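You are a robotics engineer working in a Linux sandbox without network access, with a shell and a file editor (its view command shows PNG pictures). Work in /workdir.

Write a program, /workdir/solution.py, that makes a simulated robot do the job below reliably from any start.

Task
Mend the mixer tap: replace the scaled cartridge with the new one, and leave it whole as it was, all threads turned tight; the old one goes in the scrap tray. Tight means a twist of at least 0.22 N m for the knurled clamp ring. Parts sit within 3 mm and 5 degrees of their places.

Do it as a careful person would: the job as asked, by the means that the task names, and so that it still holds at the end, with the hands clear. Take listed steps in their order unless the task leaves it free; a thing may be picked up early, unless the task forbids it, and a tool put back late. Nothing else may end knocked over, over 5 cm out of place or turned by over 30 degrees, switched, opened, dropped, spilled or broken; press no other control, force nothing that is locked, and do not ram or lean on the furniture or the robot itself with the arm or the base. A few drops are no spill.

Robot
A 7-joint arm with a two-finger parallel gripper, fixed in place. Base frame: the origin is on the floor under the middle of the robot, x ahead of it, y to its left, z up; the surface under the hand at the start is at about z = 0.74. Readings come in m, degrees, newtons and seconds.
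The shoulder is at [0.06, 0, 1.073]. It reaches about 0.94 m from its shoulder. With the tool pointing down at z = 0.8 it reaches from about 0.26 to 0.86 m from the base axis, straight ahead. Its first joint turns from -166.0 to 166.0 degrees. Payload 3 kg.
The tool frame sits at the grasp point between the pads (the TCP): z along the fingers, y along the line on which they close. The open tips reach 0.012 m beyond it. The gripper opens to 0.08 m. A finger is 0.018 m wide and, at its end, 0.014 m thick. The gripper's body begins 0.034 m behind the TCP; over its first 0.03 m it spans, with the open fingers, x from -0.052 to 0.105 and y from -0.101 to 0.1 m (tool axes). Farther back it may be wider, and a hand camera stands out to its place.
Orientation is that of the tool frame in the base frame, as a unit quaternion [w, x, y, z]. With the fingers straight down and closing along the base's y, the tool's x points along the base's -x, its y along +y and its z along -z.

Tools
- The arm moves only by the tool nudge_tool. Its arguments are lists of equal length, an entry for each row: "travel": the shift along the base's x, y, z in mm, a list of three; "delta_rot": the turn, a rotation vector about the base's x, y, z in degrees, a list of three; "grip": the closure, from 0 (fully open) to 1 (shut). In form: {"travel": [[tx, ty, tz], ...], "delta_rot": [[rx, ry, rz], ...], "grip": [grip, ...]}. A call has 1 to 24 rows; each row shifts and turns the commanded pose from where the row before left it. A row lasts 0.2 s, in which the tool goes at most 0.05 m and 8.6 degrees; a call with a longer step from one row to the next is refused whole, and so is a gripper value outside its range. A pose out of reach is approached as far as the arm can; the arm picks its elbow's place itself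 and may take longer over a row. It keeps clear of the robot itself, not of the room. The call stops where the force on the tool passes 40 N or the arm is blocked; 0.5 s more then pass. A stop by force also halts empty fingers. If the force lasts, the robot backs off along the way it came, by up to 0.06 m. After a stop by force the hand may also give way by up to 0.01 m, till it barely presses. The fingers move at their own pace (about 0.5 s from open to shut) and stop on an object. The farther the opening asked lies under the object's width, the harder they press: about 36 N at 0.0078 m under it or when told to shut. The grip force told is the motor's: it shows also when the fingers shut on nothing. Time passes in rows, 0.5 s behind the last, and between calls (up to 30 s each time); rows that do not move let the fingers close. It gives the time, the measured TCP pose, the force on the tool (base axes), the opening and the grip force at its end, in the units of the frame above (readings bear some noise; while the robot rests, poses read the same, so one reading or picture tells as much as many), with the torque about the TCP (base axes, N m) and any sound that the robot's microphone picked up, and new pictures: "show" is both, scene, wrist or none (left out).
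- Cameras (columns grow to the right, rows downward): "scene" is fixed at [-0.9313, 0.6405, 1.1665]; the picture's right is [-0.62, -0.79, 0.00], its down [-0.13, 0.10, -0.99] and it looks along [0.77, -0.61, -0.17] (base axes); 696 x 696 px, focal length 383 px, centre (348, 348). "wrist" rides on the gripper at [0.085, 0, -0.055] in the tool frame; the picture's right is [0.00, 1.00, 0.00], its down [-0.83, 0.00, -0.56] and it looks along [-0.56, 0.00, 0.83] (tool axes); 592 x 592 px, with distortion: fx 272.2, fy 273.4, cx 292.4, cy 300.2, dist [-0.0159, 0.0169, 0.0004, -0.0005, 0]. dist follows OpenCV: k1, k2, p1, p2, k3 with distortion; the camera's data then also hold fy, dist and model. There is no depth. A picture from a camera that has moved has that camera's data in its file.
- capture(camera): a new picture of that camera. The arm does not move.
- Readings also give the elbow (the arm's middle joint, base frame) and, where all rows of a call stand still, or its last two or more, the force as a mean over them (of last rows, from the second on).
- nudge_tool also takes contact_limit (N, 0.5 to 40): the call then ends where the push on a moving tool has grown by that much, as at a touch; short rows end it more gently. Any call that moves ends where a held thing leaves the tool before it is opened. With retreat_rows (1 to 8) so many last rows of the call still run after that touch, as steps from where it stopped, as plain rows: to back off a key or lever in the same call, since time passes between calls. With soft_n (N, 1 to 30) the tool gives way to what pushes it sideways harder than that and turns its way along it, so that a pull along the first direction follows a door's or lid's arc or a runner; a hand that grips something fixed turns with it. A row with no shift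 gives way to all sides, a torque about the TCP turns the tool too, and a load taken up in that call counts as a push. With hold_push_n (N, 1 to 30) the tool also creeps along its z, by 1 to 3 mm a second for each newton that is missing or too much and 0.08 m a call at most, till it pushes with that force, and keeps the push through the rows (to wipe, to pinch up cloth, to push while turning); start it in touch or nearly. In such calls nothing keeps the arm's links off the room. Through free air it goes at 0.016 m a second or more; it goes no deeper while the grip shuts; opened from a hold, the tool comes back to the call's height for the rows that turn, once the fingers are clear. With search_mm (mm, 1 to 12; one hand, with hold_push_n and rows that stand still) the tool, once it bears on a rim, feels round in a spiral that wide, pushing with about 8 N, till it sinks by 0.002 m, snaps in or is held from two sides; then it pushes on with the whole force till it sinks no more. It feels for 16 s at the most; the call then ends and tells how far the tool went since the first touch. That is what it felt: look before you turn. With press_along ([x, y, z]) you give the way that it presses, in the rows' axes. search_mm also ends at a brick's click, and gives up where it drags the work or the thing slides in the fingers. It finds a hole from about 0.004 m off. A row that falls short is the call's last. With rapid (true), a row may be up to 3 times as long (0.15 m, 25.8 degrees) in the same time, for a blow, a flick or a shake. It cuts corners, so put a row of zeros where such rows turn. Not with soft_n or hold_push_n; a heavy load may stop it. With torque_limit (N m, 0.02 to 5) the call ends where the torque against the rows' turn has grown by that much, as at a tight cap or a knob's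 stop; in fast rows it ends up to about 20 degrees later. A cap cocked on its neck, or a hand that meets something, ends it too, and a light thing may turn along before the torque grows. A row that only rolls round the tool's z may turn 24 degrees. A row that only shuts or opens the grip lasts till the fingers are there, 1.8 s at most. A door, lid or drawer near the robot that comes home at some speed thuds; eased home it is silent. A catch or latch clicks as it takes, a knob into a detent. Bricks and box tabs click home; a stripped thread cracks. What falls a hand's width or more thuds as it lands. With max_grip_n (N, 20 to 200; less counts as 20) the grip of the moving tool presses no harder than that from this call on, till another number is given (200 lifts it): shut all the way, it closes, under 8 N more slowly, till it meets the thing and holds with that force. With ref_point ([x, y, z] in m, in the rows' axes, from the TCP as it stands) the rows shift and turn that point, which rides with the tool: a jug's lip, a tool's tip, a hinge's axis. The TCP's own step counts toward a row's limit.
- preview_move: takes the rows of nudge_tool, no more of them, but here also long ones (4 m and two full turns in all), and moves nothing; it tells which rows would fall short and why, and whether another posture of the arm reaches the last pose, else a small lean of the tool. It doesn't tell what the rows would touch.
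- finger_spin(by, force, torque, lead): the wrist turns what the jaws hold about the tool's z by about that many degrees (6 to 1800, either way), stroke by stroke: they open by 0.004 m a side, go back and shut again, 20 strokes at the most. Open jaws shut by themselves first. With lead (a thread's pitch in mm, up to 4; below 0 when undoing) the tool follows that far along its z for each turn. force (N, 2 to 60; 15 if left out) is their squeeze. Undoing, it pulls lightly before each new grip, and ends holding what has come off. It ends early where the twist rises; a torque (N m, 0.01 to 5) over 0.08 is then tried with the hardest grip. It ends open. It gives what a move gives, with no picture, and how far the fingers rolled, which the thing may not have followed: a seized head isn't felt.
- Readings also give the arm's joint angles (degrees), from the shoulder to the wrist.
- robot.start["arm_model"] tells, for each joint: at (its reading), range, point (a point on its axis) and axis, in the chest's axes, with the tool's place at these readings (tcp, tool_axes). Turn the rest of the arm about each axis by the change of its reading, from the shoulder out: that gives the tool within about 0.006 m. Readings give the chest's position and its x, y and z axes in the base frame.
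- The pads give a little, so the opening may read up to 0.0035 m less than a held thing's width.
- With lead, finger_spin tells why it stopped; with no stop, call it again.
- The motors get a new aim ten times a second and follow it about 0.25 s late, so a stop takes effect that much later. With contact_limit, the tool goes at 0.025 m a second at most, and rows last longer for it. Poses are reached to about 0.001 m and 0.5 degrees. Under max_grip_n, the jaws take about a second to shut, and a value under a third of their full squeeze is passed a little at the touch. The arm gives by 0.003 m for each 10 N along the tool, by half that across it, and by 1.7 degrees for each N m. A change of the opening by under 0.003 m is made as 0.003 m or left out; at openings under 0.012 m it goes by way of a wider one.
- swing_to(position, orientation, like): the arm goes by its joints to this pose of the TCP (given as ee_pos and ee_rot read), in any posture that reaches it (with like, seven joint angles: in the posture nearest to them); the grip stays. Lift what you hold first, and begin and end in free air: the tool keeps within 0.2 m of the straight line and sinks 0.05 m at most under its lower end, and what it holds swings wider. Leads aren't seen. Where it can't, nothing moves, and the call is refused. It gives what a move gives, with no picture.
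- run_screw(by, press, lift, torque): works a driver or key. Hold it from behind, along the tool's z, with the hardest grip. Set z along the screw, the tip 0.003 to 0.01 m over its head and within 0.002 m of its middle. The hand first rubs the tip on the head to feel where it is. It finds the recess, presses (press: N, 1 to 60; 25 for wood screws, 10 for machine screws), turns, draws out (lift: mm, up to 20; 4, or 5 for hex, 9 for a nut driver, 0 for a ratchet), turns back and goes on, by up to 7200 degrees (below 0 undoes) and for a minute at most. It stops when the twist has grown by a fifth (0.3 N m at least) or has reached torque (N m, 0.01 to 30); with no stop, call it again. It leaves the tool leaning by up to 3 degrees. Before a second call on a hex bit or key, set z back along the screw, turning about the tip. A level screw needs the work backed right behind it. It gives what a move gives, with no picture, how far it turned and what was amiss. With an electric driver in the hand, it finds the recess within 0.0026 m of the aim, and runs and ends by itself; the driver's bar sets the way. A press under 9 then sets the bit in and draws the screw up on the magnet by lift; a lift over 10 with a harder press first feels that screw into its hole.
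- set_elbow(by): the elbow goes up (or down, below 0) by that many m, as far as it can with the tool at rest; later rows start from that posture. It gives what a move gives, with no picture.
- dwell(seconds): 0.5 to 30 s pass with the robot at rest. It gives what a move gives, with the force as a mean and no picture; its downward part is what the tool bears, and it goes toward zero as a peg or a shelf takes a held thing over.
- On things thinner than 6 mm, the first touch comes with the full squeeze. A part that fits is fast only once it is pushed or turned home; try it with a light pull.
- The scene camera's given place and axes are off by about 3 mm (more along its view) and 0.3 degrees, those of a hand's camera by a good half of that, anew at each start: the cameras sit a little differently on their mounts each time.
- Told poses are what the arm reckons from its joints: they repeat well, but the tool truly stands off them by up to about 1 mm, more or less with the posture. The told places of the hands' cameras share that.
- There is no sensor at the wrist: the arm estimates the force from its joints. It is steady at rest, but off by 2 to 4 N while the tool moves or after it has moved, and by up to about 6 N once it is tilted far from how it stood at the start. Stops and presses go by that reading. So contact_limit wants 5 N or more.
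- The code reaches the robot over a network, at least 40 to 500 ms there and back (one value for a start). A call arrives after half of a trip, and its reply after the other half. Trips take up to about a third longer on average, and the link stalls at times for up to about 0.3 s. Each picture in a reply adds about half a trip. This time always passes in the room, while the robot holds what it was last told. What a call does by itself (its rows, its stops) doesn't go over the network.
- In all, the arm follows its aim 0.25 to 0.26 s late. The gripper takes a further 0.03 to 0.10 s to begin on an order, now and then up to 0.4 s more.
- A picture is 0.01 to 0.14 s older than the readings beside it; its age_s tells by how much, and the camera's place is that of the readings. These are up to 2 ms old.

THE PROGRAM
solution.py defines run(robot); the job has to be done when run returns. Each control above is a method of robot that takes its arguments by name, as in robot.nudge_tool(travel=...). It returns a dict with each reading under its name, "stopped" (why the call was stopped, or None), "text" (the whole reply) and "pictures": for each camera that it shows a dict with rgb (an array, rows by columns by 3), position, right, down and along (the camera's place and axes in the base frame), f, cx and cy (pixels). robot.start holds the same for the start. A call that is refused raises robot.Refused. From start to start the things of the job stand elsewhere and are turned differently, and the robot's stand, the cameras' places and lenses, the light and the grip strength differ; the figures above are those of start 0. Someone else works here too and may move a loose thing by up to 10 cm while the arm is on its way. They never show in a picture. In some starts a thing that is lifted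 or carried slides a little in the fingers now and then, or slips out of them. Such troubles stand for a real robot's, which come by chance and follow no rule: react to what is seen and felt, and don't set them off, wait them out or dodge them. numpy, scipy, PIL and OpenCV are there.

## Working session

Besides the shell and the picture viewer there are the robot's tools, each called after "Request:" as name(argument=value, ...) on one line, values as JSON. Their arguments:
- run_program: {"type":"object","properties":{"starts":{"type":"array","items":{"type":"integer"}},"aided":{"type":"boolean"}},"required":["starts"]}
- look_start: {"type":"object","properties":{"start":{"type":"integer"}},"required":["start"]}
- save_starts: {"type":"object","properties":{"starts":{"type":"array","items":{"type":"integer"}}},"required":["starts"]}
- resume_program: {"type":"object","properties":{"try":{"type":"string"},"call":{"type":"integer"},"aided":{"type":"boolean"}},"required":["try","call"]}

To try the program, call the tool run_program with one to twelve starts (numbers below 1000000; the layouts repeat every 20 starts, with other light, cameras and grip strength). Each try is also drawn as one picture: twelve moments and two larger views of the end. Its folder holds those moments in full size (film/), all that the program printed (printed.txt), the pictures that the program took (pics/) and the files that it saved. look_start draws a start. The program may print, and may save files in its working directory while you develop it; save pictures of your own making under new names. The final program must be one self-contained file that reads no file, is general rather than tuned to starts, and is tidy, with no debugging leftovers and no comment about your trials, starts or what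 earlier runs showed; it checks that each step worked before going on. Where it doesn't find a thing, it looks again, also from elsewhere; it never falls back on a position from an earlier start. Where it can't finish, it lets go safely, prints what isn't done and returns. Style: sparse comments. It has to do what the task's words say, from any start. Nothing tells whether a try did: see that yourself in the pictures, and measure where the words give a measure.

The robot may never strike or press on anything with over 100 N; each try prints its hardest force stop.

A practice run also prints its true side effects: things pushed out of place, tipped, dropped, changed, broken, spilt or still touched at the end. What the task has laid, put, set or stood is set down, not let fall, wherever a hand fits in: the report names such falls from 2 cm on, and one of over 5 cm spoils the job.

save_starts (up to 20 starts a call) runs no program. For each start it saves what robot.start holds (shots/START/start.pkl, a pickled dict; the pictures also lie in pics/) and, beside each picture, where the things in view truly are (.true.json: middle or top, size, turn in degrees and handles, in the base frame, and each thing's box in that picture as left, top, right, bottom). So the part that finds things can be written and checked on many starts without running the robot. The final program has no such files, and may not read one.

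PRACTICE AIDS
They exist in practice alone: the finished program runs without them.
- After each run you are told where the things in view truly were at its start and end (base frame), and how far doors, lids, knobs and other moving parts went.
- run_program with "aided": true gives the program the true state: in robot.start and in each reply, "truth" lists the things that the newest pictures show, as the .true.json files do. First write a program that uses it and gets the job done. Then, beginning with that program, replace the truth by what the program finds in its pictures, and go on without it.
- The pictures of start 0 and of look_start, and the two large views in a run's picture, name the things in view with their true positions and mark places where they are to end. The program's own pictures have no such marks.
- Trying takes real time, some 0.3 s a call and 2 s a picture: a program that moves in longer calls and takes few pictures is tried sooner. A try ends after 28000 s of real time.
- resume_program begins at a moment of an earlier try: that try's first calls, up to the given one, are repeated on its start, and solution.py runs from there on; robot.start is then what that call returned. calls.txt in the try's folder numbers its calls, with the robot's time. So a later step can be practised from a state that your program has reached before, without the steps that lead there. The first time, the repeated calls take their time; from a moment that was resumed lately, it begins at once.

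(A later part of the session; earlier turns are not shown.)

```bash
cd /workdir; ls; ls dev; wc -l dev/sol.py; sed -n 1,420p dev/sol.py
```

```text
dev
pics
runs
shots
solution.py
start0
aided.py
base.py
brief.sh
build.sh
build3.sh
d1.py
d2.py
d3.py
d4.py
d5.py
d6.py
d7.py
e1.py
e10.py
e2.py
e3.py
e4.py
e5.py
e6.py
e7.py
e8.py
e9.py
ed.py
f0.py
f1.py
f2.py
f3.py
f4.py
f5.py
f6.py
f7.py
f8.py
hook.py
lay.py
logs.py
mont.py
mount.pkl
mount2.pkl
off.py
pick.py
rec.sh
sol.py
sol_v1.py
sol_v2a.py
t1.py
t2.py
t3.py
t4.py
t5.py
t6.py
t7.py
t8.py
t9.py
vis.py
x1.py
x2.py
x3.py
1381 dev/sol.py
"""Replaces the cartridge of a mixer tap.

Things are found by fitting wire models of them to the edges in the wrist camera's pictures.
A pose is [x, y, z, yaw, lean about x, lean about y] in metres and degrees. A part's origin is
the middle of its foot, and its x points away from its handle, rib or spout. The hand's origin
is the TCP, its z points up the fingers and its x away from the camera.
"""
import itertools
import math
from collections import namedtuple
from contextlib import suppress
from functools import partial

import cv2
import numpy as np
from scipy.spatial.transform import Rotation as Rot

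MM = 1e-3
X, Y, Z = np.eye(3)
TABLE = 0.74
CARRY = TABLE + 0.187
SHOULDER = np.array([0.06, 0.0])
OPENING = 0.08
FLIP = Rot.from_euler('y', 180, degrees=True)
ROLL_LOW, ROLL_HIGH = -185, 100
THREAD_LEAD = 1.5 * MM / 360


class Failure(Exception):
    """The job cannot go on."""


class OutOfReach(Failure):
    """The hand cannot get at a part."""


class Lost(Exception):
    """The part is not in the fingers."""


# ---------------------------------------------------------------- poses

def wrap(angle):
    return (angle + 180) % 360 - 180


def unit(v):
    return v / np.linalg.norm(v, axis=-1, keepdims=True)


def turn(yaw):
    return Rot.from_euler('z', yaw, degrees=True)


def bearing(position):
    return math.degrees(math.atan2(position[1] - SHOULDER[1], position[0] - SHOULDER[0]))


def offset(x=0.0, y=0.0, z=0.0, yaw=0.0, roll=0.0, pitch=0.0):
    return np.array([x, y, z, yaw, roll, pitch])


def upright(position, z, yaw):
    return offset(position[0], position[1], z, yaw)


def attitude(pose):
    return Rot.from_rotvec([pose[4], pose[5], 0], degrees=True) * turn(pose[3])


def pose_of(position, rotation, near_yaw):
    up = rotation.apply(Z)
    lean = np.cross(Z, up)
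    size = np.linalg.norm(lean)
    lean *= math.degrees(math.atan2(size, up[2])) / max(size, 1e-12)
    yaw = (Rot.from_rotvec(lean, degrees=True).inv() * rotation).as_rotvec(degrees=True)[2]
    return np.r_[position, near_yaw + wrap(yaw - near_yaw), lean[:2]]


def place(pose, points):
    return points @ attitude(pose).as_matrix().T + pose[:3]


def local(pose, points):
    return (points - pose[:3]) @ attitude(pose).as_matrix()


def compose(a, b):
    return pose_of(place(a, b[:3]), attitude(a) * attitude(b), a[3] + b[3])


def inverse(pose):
    return pose_of(local(pose, np.zeros(3)), attitude(pose).inv(), -pose[3])


def lookout(heading):
    return upright(SHOULDER + 0.47 * turn(heading).apply(X)[:2], TABLE + 0.38, heading)


def apart(a, b):
    return math.hypot(a[0] - b[0], a[1] - b[1])


def lean_of(pose):
    return math.hypot(pose[4], pose[5])


def axis_of(pose):
    return attitude(pose).apply(Z)


def alike(a, b, degrees):
    return (attitude(a) * attitude(b).inv()).magnitude() < math.radians(degrees)


# ---------------------------------------------------------------- wire models, in mm

def circle(r, z, n=48, y=0.0):
    a = np.linspace(0, 2 * np.pi, n, endpoint=False)[:, None] + [0, 0.001]
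    return np.stack([r * np.cos(a), y + r * np.sin(a), z + 0 * a], -1)


def line(a, b, n=12):
    t = np.linspace(0.08, 0.92, n)[:, None, None] + [[0], [0.001]]
    return np.array(a) * (1 - t) + np.array(b) * t


def mirrored(a, b, n=12):
    flip = np.array([1, -1, 1])
    return np.vstack([line(a, b, n), line(a * flip, b * flip, n)])


def rectangle(x0, x1, half, z, n=12):
    corners = [(x0, -half, z), (x1, -half, z), (x1, half, z), (x0, half, z)]
    return np.vstack([line(corners[i - 1], corners[i], n) for i in range(4)])


class Shape:
    """Short pieces of a thing's edges, and the drums (r, z0, z1), less their bores, and blocks
    (x0, x1, half y, z0, z1) that can hide them. Outlined drums also show their sides; nothing
    under the floor is seen."""

    def __init__(self, wires, drums=(), blocks=(), outlined=(), bores=(), floor=-1.0):
        self.wires, self.outlined, self.floor = np.vstack(wires), outlined, floor
        self.drums, self.blocks, self.bores = [*drums, *outlined], blocks, bores

    def above(self, floor):
        return Shape([self.wires], self.drums, self.blocks, self.outlined, self.bores, floor)

    def points(self, pose):
        return place(pose, self.wires[:, 0] * MM)

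    def hides(self, points, eye):
        rays = points[:, None] + unit(eye - points)[:, None] * np.geomspace(0.8, 170, 50)[:, None]
        x, y, z = np.moveaxis(rays, -1, 0)
        radius, solid = np.hypot(x, y), np.zeros(x.shape, bool)
        for r, z0, z1 in self.drums:
            solid |= (radius < r - 0.3) & (z > z0) & (z < z1 - 0.3)
        for r, z0, z1 in self.bores:
            solid &= (radius > r + 0.3) | (z < z0) | (z > z1)
        for x0, x1, half, z0, z1 in self.blocks:
            solid |= (x > x0 + 0.3) & (x < x1) & (abs(y) < half - 0.3) & (z > z0) & (z < z1 - 0.3)
        return solid.any(1)

    def edges(self, pose, view):
        eye = local(pose, view.eye) / MM
        far, towards = math.hypot(eye[0], eye[1]), math.atan2(eye[1], eye[0])
        pieces = [self.wires]
        for (r, z0, z1), side in itertools.product(self.outlined, (-1, 1)):
            if far > 1.5 * r:
                a = towards + side * math.acos(r / far)
                x, y = r * math.cos(a), r * math.sin(a)
                pieces.append(line((x, y, z0), (x, y, z1), 8))
        pieces = np.vstack(pieces)
        p = pieces[:, 0]
        return pieces[(p[:, 2] > self.floor) & ~self.hides(p, eye) & view.shows(place(pose, p * MM))] * MM


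PLATE_TOP = rectangle(-58.7, 55, 74.8, 14.9, 24)
PLATE_FRONT = line((-58.9, -74, 0), (-58.9, 74, 0), 24)
TAP_BLOCKS = [(-58, 55, 74.7, 0, 14), (-110, 0, 16, 35, 75)]
TAP_DRUMS = [(29, 15, 20), (25, 15, 107)]
HUB = np.vstack([circle(20, 22.85), circle(2.65, 24.45, 12, 4), circle(2.65, 24.45, 12, -4)])
HANDLE = np.vstack([mirrored((-25, 10.4, 18), (-92, 8, 28.5)), line((-92, -8, 28.5), (-92, 8, 28.5), 5)])
TRAY_RIM = rectangle(-69, 69, 79, 30, 20)

STAND = Shape([PLATE_TOP, PLATE_FRONT], [*TAP_DRUMS, (24, 107, 128)], TAP_BLOCKS)
WHOLE_TAP = Shape([PLATE_TOP, PLATE_FRONT, HUB + 128 * Z, HANDLE + 128 * Z], [*TAP_DRUMS, (20, 107, 150)],
                  [*TAP_BLOCKS, (-55, 0, 9, 140, 145.5), (-91, -55, 7, 148, 150.5)])
COLUMN = Shape([circle(25, z, 24) for z in range(18, 109, 10)])
CROWN = Shape([circle(25, z, 24) for z in (118, 128, 139)])
SPOUT = Shape([rectangle(-108, -20, 14, z, 16) for z in (48, 60, 73)])
PLATE = Shape([rectangle(-58 + d, 55 - d, 75 - d, 15, 20) for d in range(0, 40, 9)])
LEAFLET_FOOT = line((0, -230, 0), (0, 230, 0), 60)
LEAFLET_RIM = Shape([LEAFLET_FOOT, mirrored((0, 210, 0), (96, 210, 265), 20)])
LEAFLET = Shape([line((0.36 * z, -250, z), (0.36 * z, 250, z), 40) for z in range(5, 270, 20)])
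TRAY = Shape([TRAY_RIM])
FINGERTIPS = np.vstack([mirrored((x, 36, 0), (x, 60, 0)) for x in (-12, -6, 0, 6, 12)])
FOOTPRINT = np.vstack([circle(r, 0, 2 * r) for r in range(5, 62, 4)])
CARTRIDGE_RIMS = [circle(17.3, 29.5), circle(11.7, 50, 36), circle(11.7, 29.5, 24), circle(17.2, 2.1, 36)]
CARTRIDGE = Shape([*CARTRIDGE_RIMS, rectangle(-4.3, 4.3, 4.3, 67.6, 4), rectangle(-19.4, -12.6, 1.55, 29.7, 5),
                   mirrored((-4.5, 4.5, 50), (-4.5, 4.5, 66), 6), mirrored((4.5, 4.5, 50), (4.5, 4.5, 66), 6),
                   mirrored((-19, 3.6, 3), (-19, 3.6, 29.5), 8)],
                  blocks=[(-4.5, 4.5, 4.5, 50, 67), (-19, 0, 3.6, 2, 29.5)],
                  outlined=[(17.2, 2, 29.5), (11.7, 29.5, 50)])

# A part in any attitude. core: its edges that are the same all round its axis; holds: heights on
# that axis, each with the width there (mm); blueness: the range of its colour.
Body = namedtuple('Body', 'core length holds blueness')
LEVER_BODY = Body(Shape([circle(20, 22.85), circle(21.6, 0), circle(5, 0, 16)], [(21.6, 0.3, 6), (20, 0.3, 22.8)]),
                  24, ((4, 43), (12, 43), (19, 43)), (-0.4, 0.15))
SHROUD_BODY = Body(Shape([circle(22.5, 16), circle(9.7, 19, 36), circle(9.7, 16, 36), circle(23.9, 0), circle(21.3, 0)],
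                         [(23.6, 0, 5), (22.5, 0, 15.5), (16, 15, 19)], bores=[(21.3, -1, 16.2), (9.7, 0, 20)]),
                   19, ((1, 46.5), (8, 46.5), (16, 46.5)), (-0.4, 0.15))
RING_BODY = Body(Shape([circle(20.45, 18), circle(12.3, 18.85, 36), circle(20.7, 6.7), circle(19, 0.8),
                        circle(13.2, 0.7, 36)], outlined=[(19, 1, 7), (20.4, 7, 18)], bores=[(12.7, -1, 20)]),
                 19, ((2, 40), (11, 41), (18, 41)), (-3, -0.3))
CARTRIDGE_BODY = Body(Shape(CARTRIDGE_RIMS, outlined=[*CARTRIDGE.outlined, (5.4, 50, 68)]),
                      68, ((17, 35.5), (47, 24)), (0.12, 3))

# seat, poised: the foot's height over the bench when home and just before it meets the tap;
# sunk: how much of it is hidden when home (mm); grip: the TCP over its foot; push: N to put it home.
Part = namedtuple('Part', 'name shape body seat poised sunk grip width keyed push')
LEVER = Part('lever', Shape([HUB, HANDLE, circle(21.6, 0.3, 32), rectangle(-4.6, 4.6, 4.6, 0, 5)],
                            [(21.6, 0, 6), (20, 0, 22.8)], [(-55, 0, 9, 12, 17.5), (-91, -55, 7, 20, 22.5)]),
             LEVER_BODY, 0.128, 0.143, -1, 0.015, 0.043, True, 28)
SHROUD = Part('shroud', Shape([circle(22.5, 16.05), circle(9.7, 19.05, 36), circle(23.9, -0.15)],
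                              [(23.6, 0, 5), (22.5, 0, 15.5)]),
              SHROUD_BODY, 0.108, 0.124, 5, 0.0145, 0.0465, False, 26)
RING = Part('clamp ring', Shape([circle(20.2, 18.45), circle(12.7, 18.85, 36), circle(20.7, 7.15), circle(19.3, 0.3)],
                                [(19.3, 0, 8), (20.2, 8, 18.4)]),
            RING_BODY, 0.101, 0.125, 12, 0.021, 0.041, False, 0)
NEW = Part('new cartridge', CARTRIDGE, CARTRIDGE_BODY, 0.071, 0.112, 40, 0.051, 0.024, True, 12)
OLD = NEW._replace(name='old cartridge', body=CARTRIDGE_BODY._replace(blueness=(-0.6, 0.05)))


def middle_of(part, pose):
    return place(pose, part.body.length / 2 * MM * Z)


# ---------------------------------------------------------------- pictures

def sample(image, uv):
    flat = uv.reshape(-1, 2).astype(np.float32)
    grid = np.resize(flat, (len(flat) // 1024 + 1, 1024, 2))
    out = cv2.remap(image, grid, None, cv2.INTER_LINEAR)
    return out.reshape(-1, *image.shape[2:])[:len(flat)].reshape(*uv.shape[:-1], *image.shape[2:])


def gradients(colour):
    weighted = colour * np.float32([1, 2.5, 2.5])
    return cv2.Scharr(weighted, -1, 1, 0) / 32, cv2.Scharr(weighted, -1, 0, 1) / 32


class View:
    """A wrist picture. Its colours are log brightness, redness and blueness; the mount corrects
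    the camera's told place by a shift and a turn in its own axes."""

    def __init__(self, picture, hand, width, mount):
        self.picture, self.hand = picture, hand
        self.focal = np.array([picture['f'], picture.get('fy', picture['f'])])
        self.centre = np.array([picture['cx'], picture['cy']])
        self.dist = np.array(picture.get('dist', np.zeros(5)), float)
        self.set_mount(mount)
        smooth = cv2.GaussianBlur(picture['rgb'].astype(np.float32), (0, 0), 0.7)
        r, g, b = np.log(smooth + 12).transpose(2, 0, 1)
        self.colour = np.dstack([(r + g + b) / 3, cv2.GaussianBlur(np.dstack([r - g, b - g]), (0, 0), 0.7)])
        self.gx, self.gy = gradients(self.colour)
        self.edginess = np.linalg.norm(np.hypot(self.gx, self.gy), axis=-1)
        self.backdrop = np.median(self.colour[:len(r) // 2:4, ::4], (0, 1))
        self.open = np.pad(np.ones((r.shape[0] - 6, r.shape[1] - 6), np.uint8), 3)
        self.open[int(self.project(place(hand, np.array([-0.012, 0, 0.033])))[1]) - 3:] = 0
        pad = ((-0.001, -0.012), (0.015, -0.012), (-0.001, 0.007), (0.015, 0.007))
        link = ((0.008, 0.008), (0.015, -0.012), (0.012, 0.034), (0.034, 0.034))
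        for side, outline in itertools.product((-1, 1), (pad, link)):
            finger = [(x, side * (width / 2 + y), z) for x in (-0.008, 0.009) for y, z in outline]
            self.cover(place(hand, np.array(finger)))

    def set_mount(self, mount):
        axes = np.array([self.picture[k] for k in ('right', 'down', 'along')], float)
        self.mount = mount
        self.eye = self.picture['position'] + mount[:3] @ axes
        self.axes = Rot.from_rotvec(mount[3:], degrees=True).as_matrix() @ axes

    def cover(self, points, rim=1):
        if len(points):
            hull = cv2.convexHull(np.round(self.project(points)).astype(np.int32))
            cv2.polylines(cv2.fillConvexPoly(self.open, hull, 0), [hull], True, 0, rim)

    def project(self, points):
        q = (points - self.eye) @ self.axes.T
        x, y = np.moveaxis(np.clip(q[..., :2] / np.maximum(q[..., 2:], 1e-4), -2, 2), -1, 0)
        k1, k2, p1, p2 = self.dist[:4]
        r2 = x * x + y * y
        k = 1 + r2 * (k1 + r2 * k2)
        bent = [x * k + 2 * p1 * x * y + p2 * (r2 + 2 * x * x), y * k + 2 * p2 * x * y + p1 * (r2 + 2 * y * y)]
        return np.stack(bent, -1) * self.focal + self.centre

    def shows(self, points):
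        return sample(self.open, self.project(points)) > 0

    def colour_at(self, pose, wire):
        return sample(self.colour, self.project(place(pose, wire[:, 0] * MM)))

    def match(self, pieces, reach):
        """For each piece of edge: the nearest clear edge within reach (px), its normal and a weight."""
        uv, ahead = np.moveaxis(self.project(pieces), 1, 0)
        normal = unit(ahead - uv + 1e-12)[:, ::-1] * [1, -1]
        steps = np.arange(-reach - 1, reach + 1.01, 0.5)
        across = uv[:, None] + steps[:, None] * normal[:, None]
        gx, gy = sample(self.gx, across), sample(self.gy, across)
        nx, ny = normal.T[:, :, None, None]
        edge = np.maximum(np.linalg.norm(gx * nx + gy * ny, axis=-1) - np.linalg.norm(gx * ny - gy * nx, axis=-1), 0)
        before, mid, after = edge[:, :-2], edge[:, 1:-1], edge[:, 2:]
        peak = (mid >= before) & (mid > after)
        best = np.arange(len(uv)), (peak * mid / (mid + 0.04) * np.exp(-0.5 * (steps[1:-1] / reach) ** 2)).argmax(1)
        a, b, c = before[best], mid[best], after[best]
        shift = steps[1:-1][best[1]] + peak[best] * 0.25 * (a - c) / np.minimum(a - 2 * b + c, -1e-6)
        return uv + shift[:, None] * normal, normal, peak[best] * b ** 2 / (b ** 2 + 0.025 ** 2)


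class Plan:
    """A view redrawn as one level of the room seen from above."""

    def __init__(self, view, centre, half, z, step):
        grid = np.arange(-half, half, step)
        x, y = np.meshgrid(centre[0] + grid, centre[1] + grid)
        self.eye, self.step, self.points = view.eye, step, np.dstack([x, y, z + 0 * x])
        uv = view.project(self.points)
        self.colour = sample(view.colour, uv)
        self.seen = cv2.erode(sample(view.open, uv), np.ones((3, 3), np.uint8)).astype(np.float32)
        gx, gy = gradients(self.colour)
        xx, yy, xy = (gx * gx).sum(2), (gy * gy).sum(2), (gx * gy).sum(2)
        weight = self.seen / (xx + yy + 0.025 ** 2)
        self.flow = [cv2.GaussianBlur(part * weight, (0, 0), 0.8) for part in (xx - yy, 2 * xy)]

    def flatten(self, points):
        """Where the points appear on this level."""
        return self.eye + (points - self.eye) * (self.points[0, 0, 2] - self.eye[2]) / (points[..., 2:] - self.eye[2])

    def mean(self, image, wire, yaw=0.0, weights=1.0):
        """For every place: the mean of the image under the wire laid there."""
        cells = np.round(turn(yaw).apply(wire[:, 0])[:, :2] * MM / self.step).astype(int)
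        half = abs(cells).max(initial=0)
        kernel = np.zeros((2 * half + 1, 2 * half + 1), np.float32)
        np.add.at(kernel, (cells[:, 1] + half, cells[:, 0] + half), weights / max(len(wire), 1))
        return cv2.filter2D(image.astype(np.float32), -1, kernel, borderType=cv2.BORDER_CONSTANT)

    def echo(self, wire, yaw=0.0):
        """For every place: how well the edges there follow the wire."""
        dx, dy, _ = turn(yaw).apply(wire[:, 1] - wire[:, 0]).T
        twice = 2 * np.arctan2(dx, -dy)
        return self.mean(self.flow[0], wire, yaw, np.cos(twice)) + self.mean(self.flow[1], wire, yaw, np.sin(twice))

    def peaks(self, score, count, yaws=(0.0,)):
        """The poses on the bench with the best local maxima of score(yaw)."""
        scores = np.array([score(yaw) for yaw in yaws])
        best, found = scores.max(0), []
        for _ in range(count):
            i, j = np.unravel_index(best.argmax(), best.shape)
            found.append(upright(self.points[i, j], TABLE, yaws[scores[:, i, j].argmax()]))
            cv2.circle(best, (int(j), int(i)), 10, -1.0, -1)
        return found


def fit(views, shape, pose, slack, reaches=(4, 3, 2, 2), mount_slack=None):
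    """Draws a shape onto the pictures' edges, held near the pose by slack (mm, degrees).
    Gives the new pose and the share of the shape's edges that were met."""
    slack = np.array(slack, float) * [MM, MM, MM, 1, 1, 1]
    u = np.zeros(6 if mount_slack is None else 12)
    for reach in reaches:
        now = compose(pose, u[:6] * slack)
        seen = [(view, pieces) for view in views for pieces in [shape.edges(now, view)] if len(pieces) >= 25]
        if not seen:
            return pose, 0.0
        found = [view.match(place(now, pieces), reach) for view, pieces in seen]
        targets, normals, weights = map(np.concatenate, zip(*found))

        def misfit(u):
            if mount_slack is not None:
                for view in views:
                    view.set_mount(u[6:] * mount_slack)
            uv = [view.project(place(pose, place(u[:6] * slack, pieces[:, 0]))) for view, pieces in seen]
            return ((np.concatenate(uv) - targets) * normals).sum(1)

        miss, prior = misfit(u), np.eye(len(u))
        slope = np.array([(misfit(u + 1e-3 * e) - miss) / 1e-3 for e in prior]).T
        step = np.zeros(len(u))
        for _ in range(8):
            w = weights / (1 + ((miss + slope @ step) / max(0.5, reach / 4)) ** 2)
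            step = -np.linalg.solve(slope.T @ (slope * w[:, None]) + prior, slope.T @ (w * miss) + u)
        u = u + step
    return compose(pose, u[:6] * slack), float(np.mean(weights * np.exp(-0.5 * misfit(u) ** 2)))


def best_fit(view, shape, seeds, slack, reaches=(4, 3, 2, 2)):
    results = [fit([view], shape, seed, slack, reaches) for seed in seeds]
    return max(results, key=lambda result: result[1], default=(None, 0.0))


def around(pose, x=0.0, y=0.0, z=0.0, yaw=0.0, pitch=0.0):
    """The pose, and poses that far (mm, degrees) off it each way."""
    steps = np.diag([x * MM, y * MM, z * MM, yaw, 0, pitch])
    return [pose] + [compose(pose, sign * step) for step in steps if step.any() for sign in (-1, 1)]


# ---------------------------------------------------------------- finding things

def spot_tap(view, shape, least):
    plan = Plan(view, place(view.hand, 0.1 * X), 0.5, TABLE + 0.015, 3 * MM)
    inner, outer = rectangle(-48, 45, 65, 0), rectangle(-70, 66, 86, 0)
    blue = np.clip(plan.colour[..., 2], -0.05, 0.2) * plan.seen

    def score(yaw):
        return plan.echo(PLATE_TOP, yaw) + 3 * (plan.mean(blue, inner, yaw) - plan.mean(blue, outer, yaw))

    seeds = [compose(p, offset(x, yaw=yaw)) for p in plan.peaks(score, 6, np.arange(0, 180, 4.0))
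             for x, yaw in ((0, 0), (-0.004, 180))]
    seeds = [seed for seed in seeds if view.shows(shape.points(seed)).mean() > 0.8]
    pose, support = best_fit(view, shape, seeds, (4, 4, 0, 3, 0, 0))
```

```bash
cd /workdir; sed -n 420,900p dev/sol.py
```

```text
    pose, support = best_fit(view, shape, seeds, (4, 4, 0, 3, 0, 0))
    return pose if support > least else None


def spot_tray(view, centre, half):
    plan = Plan(view, centre, half, TABLE + 0.03, 3 * MM)
    red = (plan.colour[..., 1] > 0.5) * plan.seen
    inner, outer = rectangle(-55, 55, 65, 0), rectangle(-90, 90, 100, 0)

    def score(yaw):
        return plan.echo(TRAY_RIM, yaw) + plan.mean(red, inner, yaw) - plan.mean(red, outer, yaw)

    pose, support = fit([view], TRAY, plan.peaks(score, 1, np.arange(0, 180, 4.0))[0], (4, 4, 0, 3, 0, 0))
    return pose if support > 0.3 and np.mean(view.colour_at(pose, inner + 10 * Z)[:, 1] > 0.5) > 0.45 else None


def spot_leaflet(views, tap):
    """The middle of the front foot of the leaflet that stands near the tap, or None."""
    plans = [Plan(view, tap, 0.45, TABLE, 3 * MM) for view in views]
    paper = [np.clip(plan.colour[..., 1] - view.backdrop[1], 0, 0.2) * plan.seen for plan, view in zip(plans, views)]
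    inner, outer = LEAFLET_FOOT + 8 * X, np.vstack([LEAFLET_FOOT - 8 * X, mirrored((0, 235, 0), (25, 240, 0))])

    def score(yaw):
        return sum(plan.echo(LEAFLET_FOOT, yaw) + 3 * (plan.mean(pale, inner, yaw) - plan.mean(pale, outer, yaw))
                   for plan, pale in zip(plans, paper))

    seeds = [seed for peak in plans[0].peaks(score, 2, tap[3] + np.arange(-44, 45, 2.0)) for seed in around(peak, y=20)]
    pose, support = max((fit(views, LEAFLET_RIM, seed, (4, 15, 0, 2, 0, 0), (8, 6, 4, 2)) for seed in seeds),
                        key=lambda result: result[1])
    return pose if support > 0.3 else None


def looks_like(view, part, pose):
    if part is LEVER:
        red, blue = (np.median(view.colour_at(pose, circle(1, 24.5, 8, y)), 0) for y in (4, -4))
        return red[1] - blue[1] + blue[2] - red[2] > 0.15
    if part.shape is CARTRIDGE:
        return (np.median(view.colour_at(pose, circle(9, 50))[:, 2]) > 0.12) == (part is NEW)
    top, hole = (view.colour_at(pose, circle(r, 18.5)) for r in (16, 6))
    brass, glare = top[:, 2] < -0.3, top[:, 0] > 5.4
    if part is RING:
        return np.mean(brass | glare) > 0.5
    return np.mean(brass) < 0.5 and np.median(top[:, 0]) - np.median(hole[:, 0]) > 0.15


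def handle_met(view, hub, reach):
    """The share of the handle's edges that are met, for every second degree round the lever's hub."""
    handles = [place(compose(hub, offset(yaw=yaw)), HANDLE * MM) for yaw in range(0, 360, 2)]
    return np.array([np.mean(view.match(handle, reach)[2] * view.shows(handle[:, 0])) for handle in handles])


def key_yaw(view, part, pose):
    """The yaw that the lever's handle or the cartridge's white mark gives, or None."""
    if part is LEVER:
        met = handle_met(view, pose, 1)
        return pose[3] + 2 * met.argmax() if met.max() > 0.35 else None
    track = circle(15, 29.6, 120)
    grey, red, blue = view.colour_at(pose, track).T
    white = grey / 2 + red - blue
    white -= (np.roll(white, 5) + np.roll(white, -5)) / 2
    white[CARTRIDGE.hides(track[:, 0] * [0.9, 0.9, 1], local(pose, view.eye) / MM)] = 0
    return pose[3] + 3 * white.argmax() - 180 if white.max() > 0.25 else None


def spot_part(view, part, centre, half):
    """The pose of a part that stands on the bench or in a tray near the centre, or None."""
    if part is NEW:
        plan = Plan(view, centre, half, TABLE + 0.045, MM)
        blue = np.clip(plan.colour[..., 2], 0.1, 0.3) * 5 * plan.seen
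        score = plan.mean(blue, circle(10, 0)) - plan.mean(blue, circle(32, 0))
    else:
        z, *radii = {LEVER: (23, 20), SHROUD: (18, 22.5, 9.7), RING: (18, 20.2, 12.7), OLD: (50, 11.7)}[part]
        plan = Plan(view, centre, half, TABLE + z * MM, MM)
        score = plan.echo(np.vstack([circle(r, 0, 90) for r in radii]))
    slack, found = (3, 3, 3, 5 * part.keyed, 0, 0), []
    for pose in plan.peaks(lambda yaw: score, 5):
        if part.shape is CARTRIDGE:
            pose = best_fit(view, part.shape, around(pose, 4, 4), slack)[0]
        yaw = key_yaw(view, part, pose) if part.keyed else 0.0
        seeds = around(upright(pose, pose[2], yaw or 0.0), z=4, yaw=5 * part.keyed)
        pose, support = best_fit(view, part.shape, seeds, slack)
        if support > 0.4 and looks_like(view, part, pose):
            found.append((support, pose))
    return max(found, key=lambda entry: entry[0])[1] if found else None


def refit(view, part, pose):
    """The pose of a part that is still about where it was, or None."""
    seeds = around(pose, 3, 3, 4, 5 * part.keyed)
    pose, support = best_fit(view, part.shape, seeds, (3, 3, 3, 4 * part.keyed, 0, 0))
    return pose if support > 0.52 else None


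def clutter(view, pose, wire):
    """The share of the wire's points on the bench that show an edge or a colour other than the bench's."""
    points = place(pose, wire[:, 0] * MM)
    uv = view.project(points[view.shows(points)])
    if not len(uv):
        return 0.0
    tint = np.linalg.norm(sample(view.colour, uv)[:, 1:] - view.backdrop[1:], axis=-1)
    return float(np.mean((sample(view.edginess, uv) > 0.07) | (tint > 0.17)))


def spot_changes(views, earlier, tap):
    """The places on the bench, the plate or the spout that show the most new edges."""
    grid = np.mgrid[-0.28:0.17:0.005, -0.45:0.45:0.005, 0.015:0.1:0.02].reshape(3, -1).T
    x, y, z = grid.T
    places = place(tap, grid[(z < 0.02) | (abs(y) < 0.02) & (abs(x + 0.065) < 0.045) & (z > 0.07)])
    maps, found = [], []
    for view, before in zip(views, earlier):
        fresh = np.clip(25 * (view.edginess - 1.3 * cv2.dilate(before.edginess, np.ones((5, 5)))) - 0.5, 0, 1)
        maps.append((np.sqrt(cv2.GaussianBlur(fresh * view.open, (0, 0), 9)), view.project(places)))
    for _ in range(4):
        best = sum(sample(fresh, uv) for fresh, uv in maps).argmax()
        found.append(places[best])
        for fresh, uv in maps:
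            cv2.circle(fresh, tuple(uv[best].astype(int).tolist()), 32, 0.0, -1)
    return found


def rough_poses(views, body, centre, span):
    """The likeliest poses of a body near the centre, over all directions of its axis."""
    places = centre + np.mgrid[-span:span:0.002, -span:span:0.002, -0.024:0.025:0.002].reshape(3, -1).T
    places = places[places[:, 2] > TABLE + 0.005]
    plans = [Plan(view, centre, span + 0.055, centre[2], 1.2 * MM) for view in views]
    cells = [(plan.flatten(places) - plan.points[0, 0])[:, :2] / plan.step for plan in plans]
    ranked, count = [], 300
    for k in np.arange(count) + 0.5:
        lean = math.degrees(math.acos(1 - 2 * k / count)) * turn(137.508 * k).apply(X)
        pose = compose(np.r_[centre, 0, lean[:2]], offset(z=-body.length / 2 * MM))
        wires = [plan.flatten(place(pose, body.core.edges(pose, view))) - centre for plan, view in zip(plans, views)]
        score = sum(sample(plan.echo(wire / MM), uv) for plan, wire, uv in zip(plans, wires, cells))
        ranked.append((score.max(), pose + offset(*(places[score.argmax()] - centre))))
    poses = []
    for _, pose in sorted(ranked, key=lambda entry: -entry[0]):
        if all(axis_of(pose) @ axis_of(other) < 0.95 for other in poses):
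            poses.append(pose)
            if len(poses) == 8:
                return poses


def spot_fallen(views, part, centre):
    """The pose of a part that lies near the centre in any attitude, and the share of its edges that were met."""
    body, results = part.body, [(None, 0.0)]
    poses = rough_poses(views, body, centre, 0.08 if part is LEVER else 0.034)
    for seed in poses + [compose(pose, offset(z=body.length * MM, roll=179)) for pose in poses[:3]]:
        pose, support = fit(views, body.core, seed, (3, 3, 3, 0, 6, 6), (4, 3, 3, 2, 2))
        if part is LEVER:
            yaw = 2 * sum(handle_met(view, pose, 2) for view in views).argmax()
            pose, support = fit(views, part.shape, compose(pose, offset(yaw=yaw)), (3, 3, 3, 5, 6, 6))
        inside = circle(16, 10)
        blueness = np.median([np.median(view.colour_at(pose, inside)[:, 2]) for view in views])
        if body.blueness[0] < blueness < body.blueness[1]:
            # Seen from below, the ring nearly passes for an upright one.
            results.append((pose, support - 0.04 * (part is RING) * axis_of(pose)[2]))
    return max(results, key=lambda result: result[1])


# ---------------------------------------------------------------- room for the hand

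# The palm, the camera's bracket and the wrist: x0, x1, half y, z0.
HAND_BLOCKS = [(-0.034, 0.034, 0.103, 0.035), (-0.108, 0.053, 0.025, 0.041), (-0.062, 0.062, 0.062, 0.1)]


def clearance(hand, points, opening=OPENING, inner=-1.0):
    """How near the points come to the hand on its way in along the fingers; inner is the half width
    that is left free between them."""
    x, y, z = local(hand, points).T
    blocks = [[np.maximum(x0 - x, x - x1), abs(y) - half, z0 - z] for x0, x1, half, z0 in HAND_BLOCKS]
    outer = opening / 2 + 0.015 + 0.65 * np.clip(z - 0.005, 0, 0.03)
    fingers = [abs(x) - 0.0095, np.maximum(abs(y) - outer, inner - abs(y)), -0.0125 - z]
    gaps = np.array([*blocks, fingers])
    return (np.linalg.norm(np.maximum(gaps, 0), axis=1) + np.minimum(gaps.max(1), 0)).min()


def hand_corners(opening):
    corners = [(0.052, 0.025, 0.044), (-0.098, 0.02, 0.048), (-0.105, 0.02, 0.06), (0.028, 0.101, 0.04),
               (-0.028, 0.101, 0.04), (0.009, opening / 2 + 0.014, -0.0125), (-0.009, opening / 2 + 0.014, -0.0125)]
    return np.vstack([corners, corners * np.array([1, -1, 1])])


def grounded(hand, opening):
    return place(hand, hand_corners(opening))[:, 2].min() < TABLE + 0.0015


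def room_for(hand, points, opening):
    """The clearance of a hand that comes straight down and then goes in along its fingers."""
    way_in = [compose(hand, offset(z=0.04)) + offset(z=rise) for rise in (0.02, 0.05, 0.09)]
    return min(clearance(step, points, opening) for step in [hand, *way_in])


def opening_for(width):
    return min(width + 0.012, OPENING)


def grasps(body, pose):
    """Poses of the hand across or along a body's axis, each with the width that it closes on."""
    holds = [(offset(z=z * MM, yaw=yaw), width) for z, width in body.holds for yaw in range(0, 360, 15)]
    holds += [(offset(z=body.length / 2 * MM, roll=roll), body.length) for roll in (-90, 90)]
    for (hold, width), pitch in itertools.product(holds, range(-178, 180, 5)):
        hand = compose(pose, compose(hold, offset(pitch=pitch)))
        if lean_of(hand) < 62:
            for back in (0, 0.005):
                yield compose(hand, offset(z=back)), width * MM


LEANS = [offset(roll=roll, pitch=pitch) for roll in range(-50, 51, 5) for pitch in range(-50, 67, 2)
         if math.hypot(roll, pitch) < 67]
UPS = np.array([local(lean, Z) for lean in LEANS])


def best_release(part, held, width):
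    """The hand, over a spot at the origin, that leaves a held part upright or else on its side; and its cost."""
    tilt = np.degrees(np.arccos(np.clip(UPS @ axis_of(held), -1, 1)))
    foot = (UPS @ part.shape.points(held).T).min(1)
    fall = np.maximum(foot - (UPS @ hand_corners(opening_for(width)).T).min(1) + 0.0015, 0)
    rights_itself = tilt < math.degrees(math.atan2(part.body.holds[0][1], part.body.length)) - 12
    cost = np.where(rights_itself, tilt, 100 + 2 * abs(tilt - 90)) + 2500 * fall + 10 * (1 - UPS[:, 2])
    best = cost.argmin()
    hand = LEANS[best] + offset(z=fall[best] - foot[best])
    x, y, _ = attitude(compose(hand, held)).apply(X)
    return compose(offset(yaw=-math.degrees(math.atan2(y, x))), hand), cost[best]


# ---------------------------------------------------------------- the arm

class Arm:
    def __init__(self, robot):
        self.robot, self.grip, self.mount = robot, 0.0, np.zeros(6)
        self.snapped = False
        self.note(robot.start)

    def note(self, reply):
        w, x, y, z = reply['ee_rot']
        position = np.array(reply['ee_pos'], float)
        forearm, bend, self.roll = reply['joint angles'][4:]
        self.reply, self.width = reply, reply['grip_width']
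        near_yaw = bearing(position) - self.roll - forearm * math.cos(math.radians(bend))
        self.pose = pose_of(position, Rot.from_quat([x, y, z, w]) * FLIP, near_yaw)
        self.snapped |= 'snap' in str(reply.get('heard'))

    def rows(self, travel, turns, **options):
        """Runs the rows; False if they were stopped."""
        for i in range(0, len(travel), 24):
            shifts = (np.array(travel[i:i + 24]) / MM).tolist()
            self.note(self.robot.nudge_tool(travel=shifts, delta_rot=np.array(turns[i:i + 24]).tolist(),
                                            grip=[self.grip] * len(shifts), **options))
            if 'left the tool' in str(self.reply['stopped']):
                raise Lost
            if self.reply['stopped']:
                return False
        return True

    def still(self, count=1, **options):
        return self.rows(np.zeros((count, 3)), np.zeros((count, 3)), **options)

    def look(self):
        self.still(show='wrist')
        return View(self.reply['pictures']['wrist'], self.pose, self.width, self.mount)

    def set_grip(self, grip):
        self.grip = grip
        self.still()

    def steps(self, poses):
        turns = [(attitude(b) * attitude(a).inv()).as_rotvec(degrees=True) for a, b in zip(poses, poses[1:])]
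        return np.diff(np.array(poses)[:, :3], axis=0), np.array(turns)

    def go(self, goal, step=0.035, **options):
        goal = self.unwound(goal)
        change = goal - self.pose
        count = math.ceil(max(np.linalg.norm(change[:3]) / step, np.linalg.norm(change[3:]) / 8, 1))
        return self.rows(*self.steps(np.linspace(self.pose, goal, count + 1)), **options)

    def lift(self, by, step=0.02):
        count = math.ceil(abs(by) / step)
        return self.rows([Z * by / count] * count, np.zeros((count, 3)))

    def route(self, goal):
        """Up, across and down; a leaning hand needs more headroom."""
        height = CARRY + 0.0015 * max(lean_of(self.pose) - 25, lean_of(goal) - 25, 0)
        up, over = (pose + offset(z=max(height - pose[2], 0)) for pose in (self.pose, self.unwound(goal)))
        return up, over, self.unwound(goal)

    def rise(self, goal=None):
        by = self.route(self.pose if goal is None else goal)[0][2] - self.pose[2]
        if by > 0.005:
            self.lift(by)

    def cross(self, goal):
        _, over, goal = self.route(goal)
        self.rise(goal)
        if not (self.go(over) and (over[2] == goal[2] or self.go(goal))):
            raise Failure('something is in the way of the hand')

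    def straighten(self):
        """Takes a contorted arm back to its usual posture, high over the bench."""
        _, _, upper_arm, _, forearm, _, _ = self.reply['joint angles']
        if max(abs(upper_arm), abs(forearm)) > 75:
            goal = lookout(bearing(self.pose))
            self.lift(goal[2] - self.pose[2], 0.035)
            self.go(goal)
            x, y, z, w = (attitude(goal) * FLIP).as_quat()
            with suppress(self.robot.Refused):
                self.note(self.robot.swing_to(position=goal[:3].tolist(), orientation=[w, x, y, z],
                                              like=[goal[3], 0, 0, 115, 0, 65, 0]))

    def twist(self, by, lead=0.0, step=12, **options):
        count = max(math.ceil(abs(by) / step), 1)
        return self.rows([Z * by * lead / count] * count, [Z * by / count] * count, **options)

    def press(self, force, count, **options):
        self.still(count, hold_push_n=force, press_along=[0, 0, -1], **options)

    def reaches(self, goal, *further):
        up, over, goal = self.route(goal)
        travel, turns = self.steps([self.pose, *np.linspace(up, over, 5), goal, *further])
        reply = self.robot.preview_move(travel=(travel / MM).tolist(), delta_rot=turns.tolist(),
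                                        grip=[self.grip] * len(travel))
        return 'would fall short' not in reply

    @staticmethod
    def unwound(pose):
        """The same pose, with its yaw counted so that the wrist is nearest the middle of its range."""
        middle = bearing(pose) - (ROLL_LOW + ROLL_HIGH) / 2
        return pose + offset(yaw=middle + wrap(pose[3] - middle) - pose[3])


# ---------------------------------------------------------------- the job

class Job:
    def __init__(self, robot):
        self.arm = Arm(robot)
        self.tap = self.tray = self.leaflet = self.first_views = None
        self.fitted, self.loose = [OLD, RING, SHROUD, LEVER], {}
        self.part = self.held = self.span = None

    # ------------------------------------------------------------ looking

    def find_tap(self):
        arm, first = self.arm, bearing(self.arm.pose)
        for swing in (None, 0, 45, 0, -45, -90, -45, 0, 45, 90):
            if swing is not None:
                arm.cross(lookout(np.clip(first + swing, -150, 150)))
            guess = spot_tap(arm.look(), WHOLE_TAP, 0.5)
            if guess is not None and 0.4 < apart(guess, SHOULDER) < 0.85:
                arm.cross(compose(upright(guess, TABLE, bearing(guess)), offset(-0.16, z=0.37)))
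                self.tap = spot_tap(arm.look(), WHOLE_TAP, 0.6)
                if self.tap is not None:
                    return
        raise Failure('the tap was not found')

    def calibrate(self):
        """Finds the tap's axis and the camera's true place together, from views all round."""
        views = []
        for roll, height in ((70, 0.21), (-15, 0.26), (-100, 0.21), (-180, 0.23), (-25, 0.19)):
            self.arm.cross(upright(self.tap, TABLE + height, bearing(self.tap) - roll))
            views.append(self.arm.look())
        self.tap, support = fit(views, WHOLE_TAP, self.tap, (3, 3, 1, 2, 0, 0), (8, 6, 4, 3, 2, 2),
                                np.array([2 * MM] * 3 + [0.25] * 3))
        if support < 0.5:
            raise Failure('the tap could not be measured')
        self.arm.mount = views[0].mount

    def look_from(self, x, y, height=0.31):
        self.arm.cross(compose(self.tap, offset(x, y, height)))
        return self.look()

    def look(self):
        """Takes a picture; a held part is measured in it and then left out of it."""
        view = self.arm.look()
        if self.part is not None:
            self.measure_held(view)
            view.cover(self.part.shape.points(compose(view.hand, self.held)))
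        return view

    def search(self, name, spot, side):
        for x, y in ((-0.16, 0.15), (-0.2, -0.15), (-0.27, 0.1), (-0.1, 0.3), (-0.12, -0.2), (-0.04, 0)):
            pose = spot(self.look_from(x, y * side))
            if pose is not None:
                return pose
        raise Failure(f'the {name} was not found')

    def find_tray(self):
        self.tray = self.search('scrap tray', lambda view: spot_tray(view, self.tap, 0.5), -1)

    def find_spare(self):
        self.loose[NEW] = self.search(NEW.name, lambda view: spot_part(view, NEW, view.eye, 0.33), 1)

    def overview(self):
        return [self.look_from(-0.11, y) for y in (0.15, -0.15)]

    def survey(self, part, centre):
        """Looks at a place from four sides for the part, in any attitude."""
        self.arm.straighten()
        views = []
        for roll in (90, 0, -90, -180):
            hand = compose(upright(centre, max(CARRY + 0.01, centre[2] + 0.1), bearing(centre) - roll), offset(-0.06))
            self.arm.cross(self.easiest(hand + offset(z=rise) for rise in (0, 0.05, 0.1)))
            views.append(self.arm.look())
            for solid in (COLUMN, SPOUT):
                points = solid.points(self.tap)
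                views[-1].cover(points[points[:, 2] > centre[2] + 0.02])
        return spot_fallen(views, part, centre)

    def find_fallen(self, part):
        def places():
            if part in self.loose:
                yield middle_of(part, self.loose[part])
            views = self.overview()
            known = [(other.shape, pose) for other, pose in self.loose.items() if other is not part]
            for view, (shape, pose) in itertools.product(views, [(CROWN, self.tap), *known]):
                view.cover(shape.points(pose), 24)
            changes = spot_changes(views, self.first_views, self.tap)
            yield from [changes[0], place(self.tap, 0.125 * Z), *changes[1:]]

        best, least = None, 0.44
        for centre in places():
            pose, support = self.survey(part, centre)
            if support > 0.54:
                return pose
            if support > least:
                best, least = pose, support
        if best is None:
            raise Failure(f'the {part.name} was not found')
        return best

    def locate(self, part):
        """Looks straight down on a loose part, and gives that view."""
        self.arm.straighten()
        for attempt in range(5):
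            last = self.loose[part]
            ahead = offset(0.075 - 0.015 * attempt)
            hands = [compose(upright(last, CARRY + 0.02, self.tap[3] + yaw), ahead) for yaw in range(0, 360, 30)]
            self.arm.cross(self.easiest(hands))
            view = self.look()
            pose = spot_part(view, part, last, 0.14)
            if pose is None:
                self.retrieve(part)
            else:
                self.loose[part] = pose
                if apart(pose, last) < 0.015:
                    return view
        raise Failure(f'the {part.name} could not be located')

    def measure_tap(self, view):
        for reach in (3, 9):
            seeds = around(self.tap, reach, reach, 0, reach)
            pose, support = best_fit(view, STAND, seeds, (reach, reach, 0, 2, 0, 0), (reach + 1, 3, 2, 2))
            if support > 0.55:
                self.tap = pose
                return
        raise Failure('the tap is not where it was')

    def measure_held(self, view):
        part = self.part
        if abs(self.arm.width - self.span) > 0.006:
            raise Lost
        near = around(view.hand, 3, 0, 3, 6 * part.keyed)
        far = [hand for slid in around(view.hand, 7, 0, 7, 14 * part.keyed, 12) for hand in around(slid, 3, 0, 3, 0, 4)]
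        for hands, least in ((near, 0.62), (near + far, 0.4)):
            seeds = [compose(hand, self.held) for hand in hands]
            pose, support = best_fit(view, part.shape, seeds, (2, 2, 2, 4 * part.keyed, 1, 1))
            if support > least:
                self.held = compose(inverse(view.hand), pose)
                return

    def seat(self, part):
        return compose(self.tap, offset(z=part.seat))

    def on_tap(self, part):
        """How far the part on the tap is off its seat, or None if it is not there."""
        view = self.look()
        self.measure_tap(view)
        seeds = [self.seat(part) + offset(z=rise * MM) for rise in (0, 2, 4, 7, 11)]
        pose, support = best_fit(view, part.shape.above(part.sunk), seeds, (0.5, 0.5, 2, 3 * part.keyed, 0.4, 0.4))
        if support > 0.45 and looks_like(view, part, pose):
            return compose(inverse(self.seat(part)), pose)
        return None

    def inspect(self, part):
```

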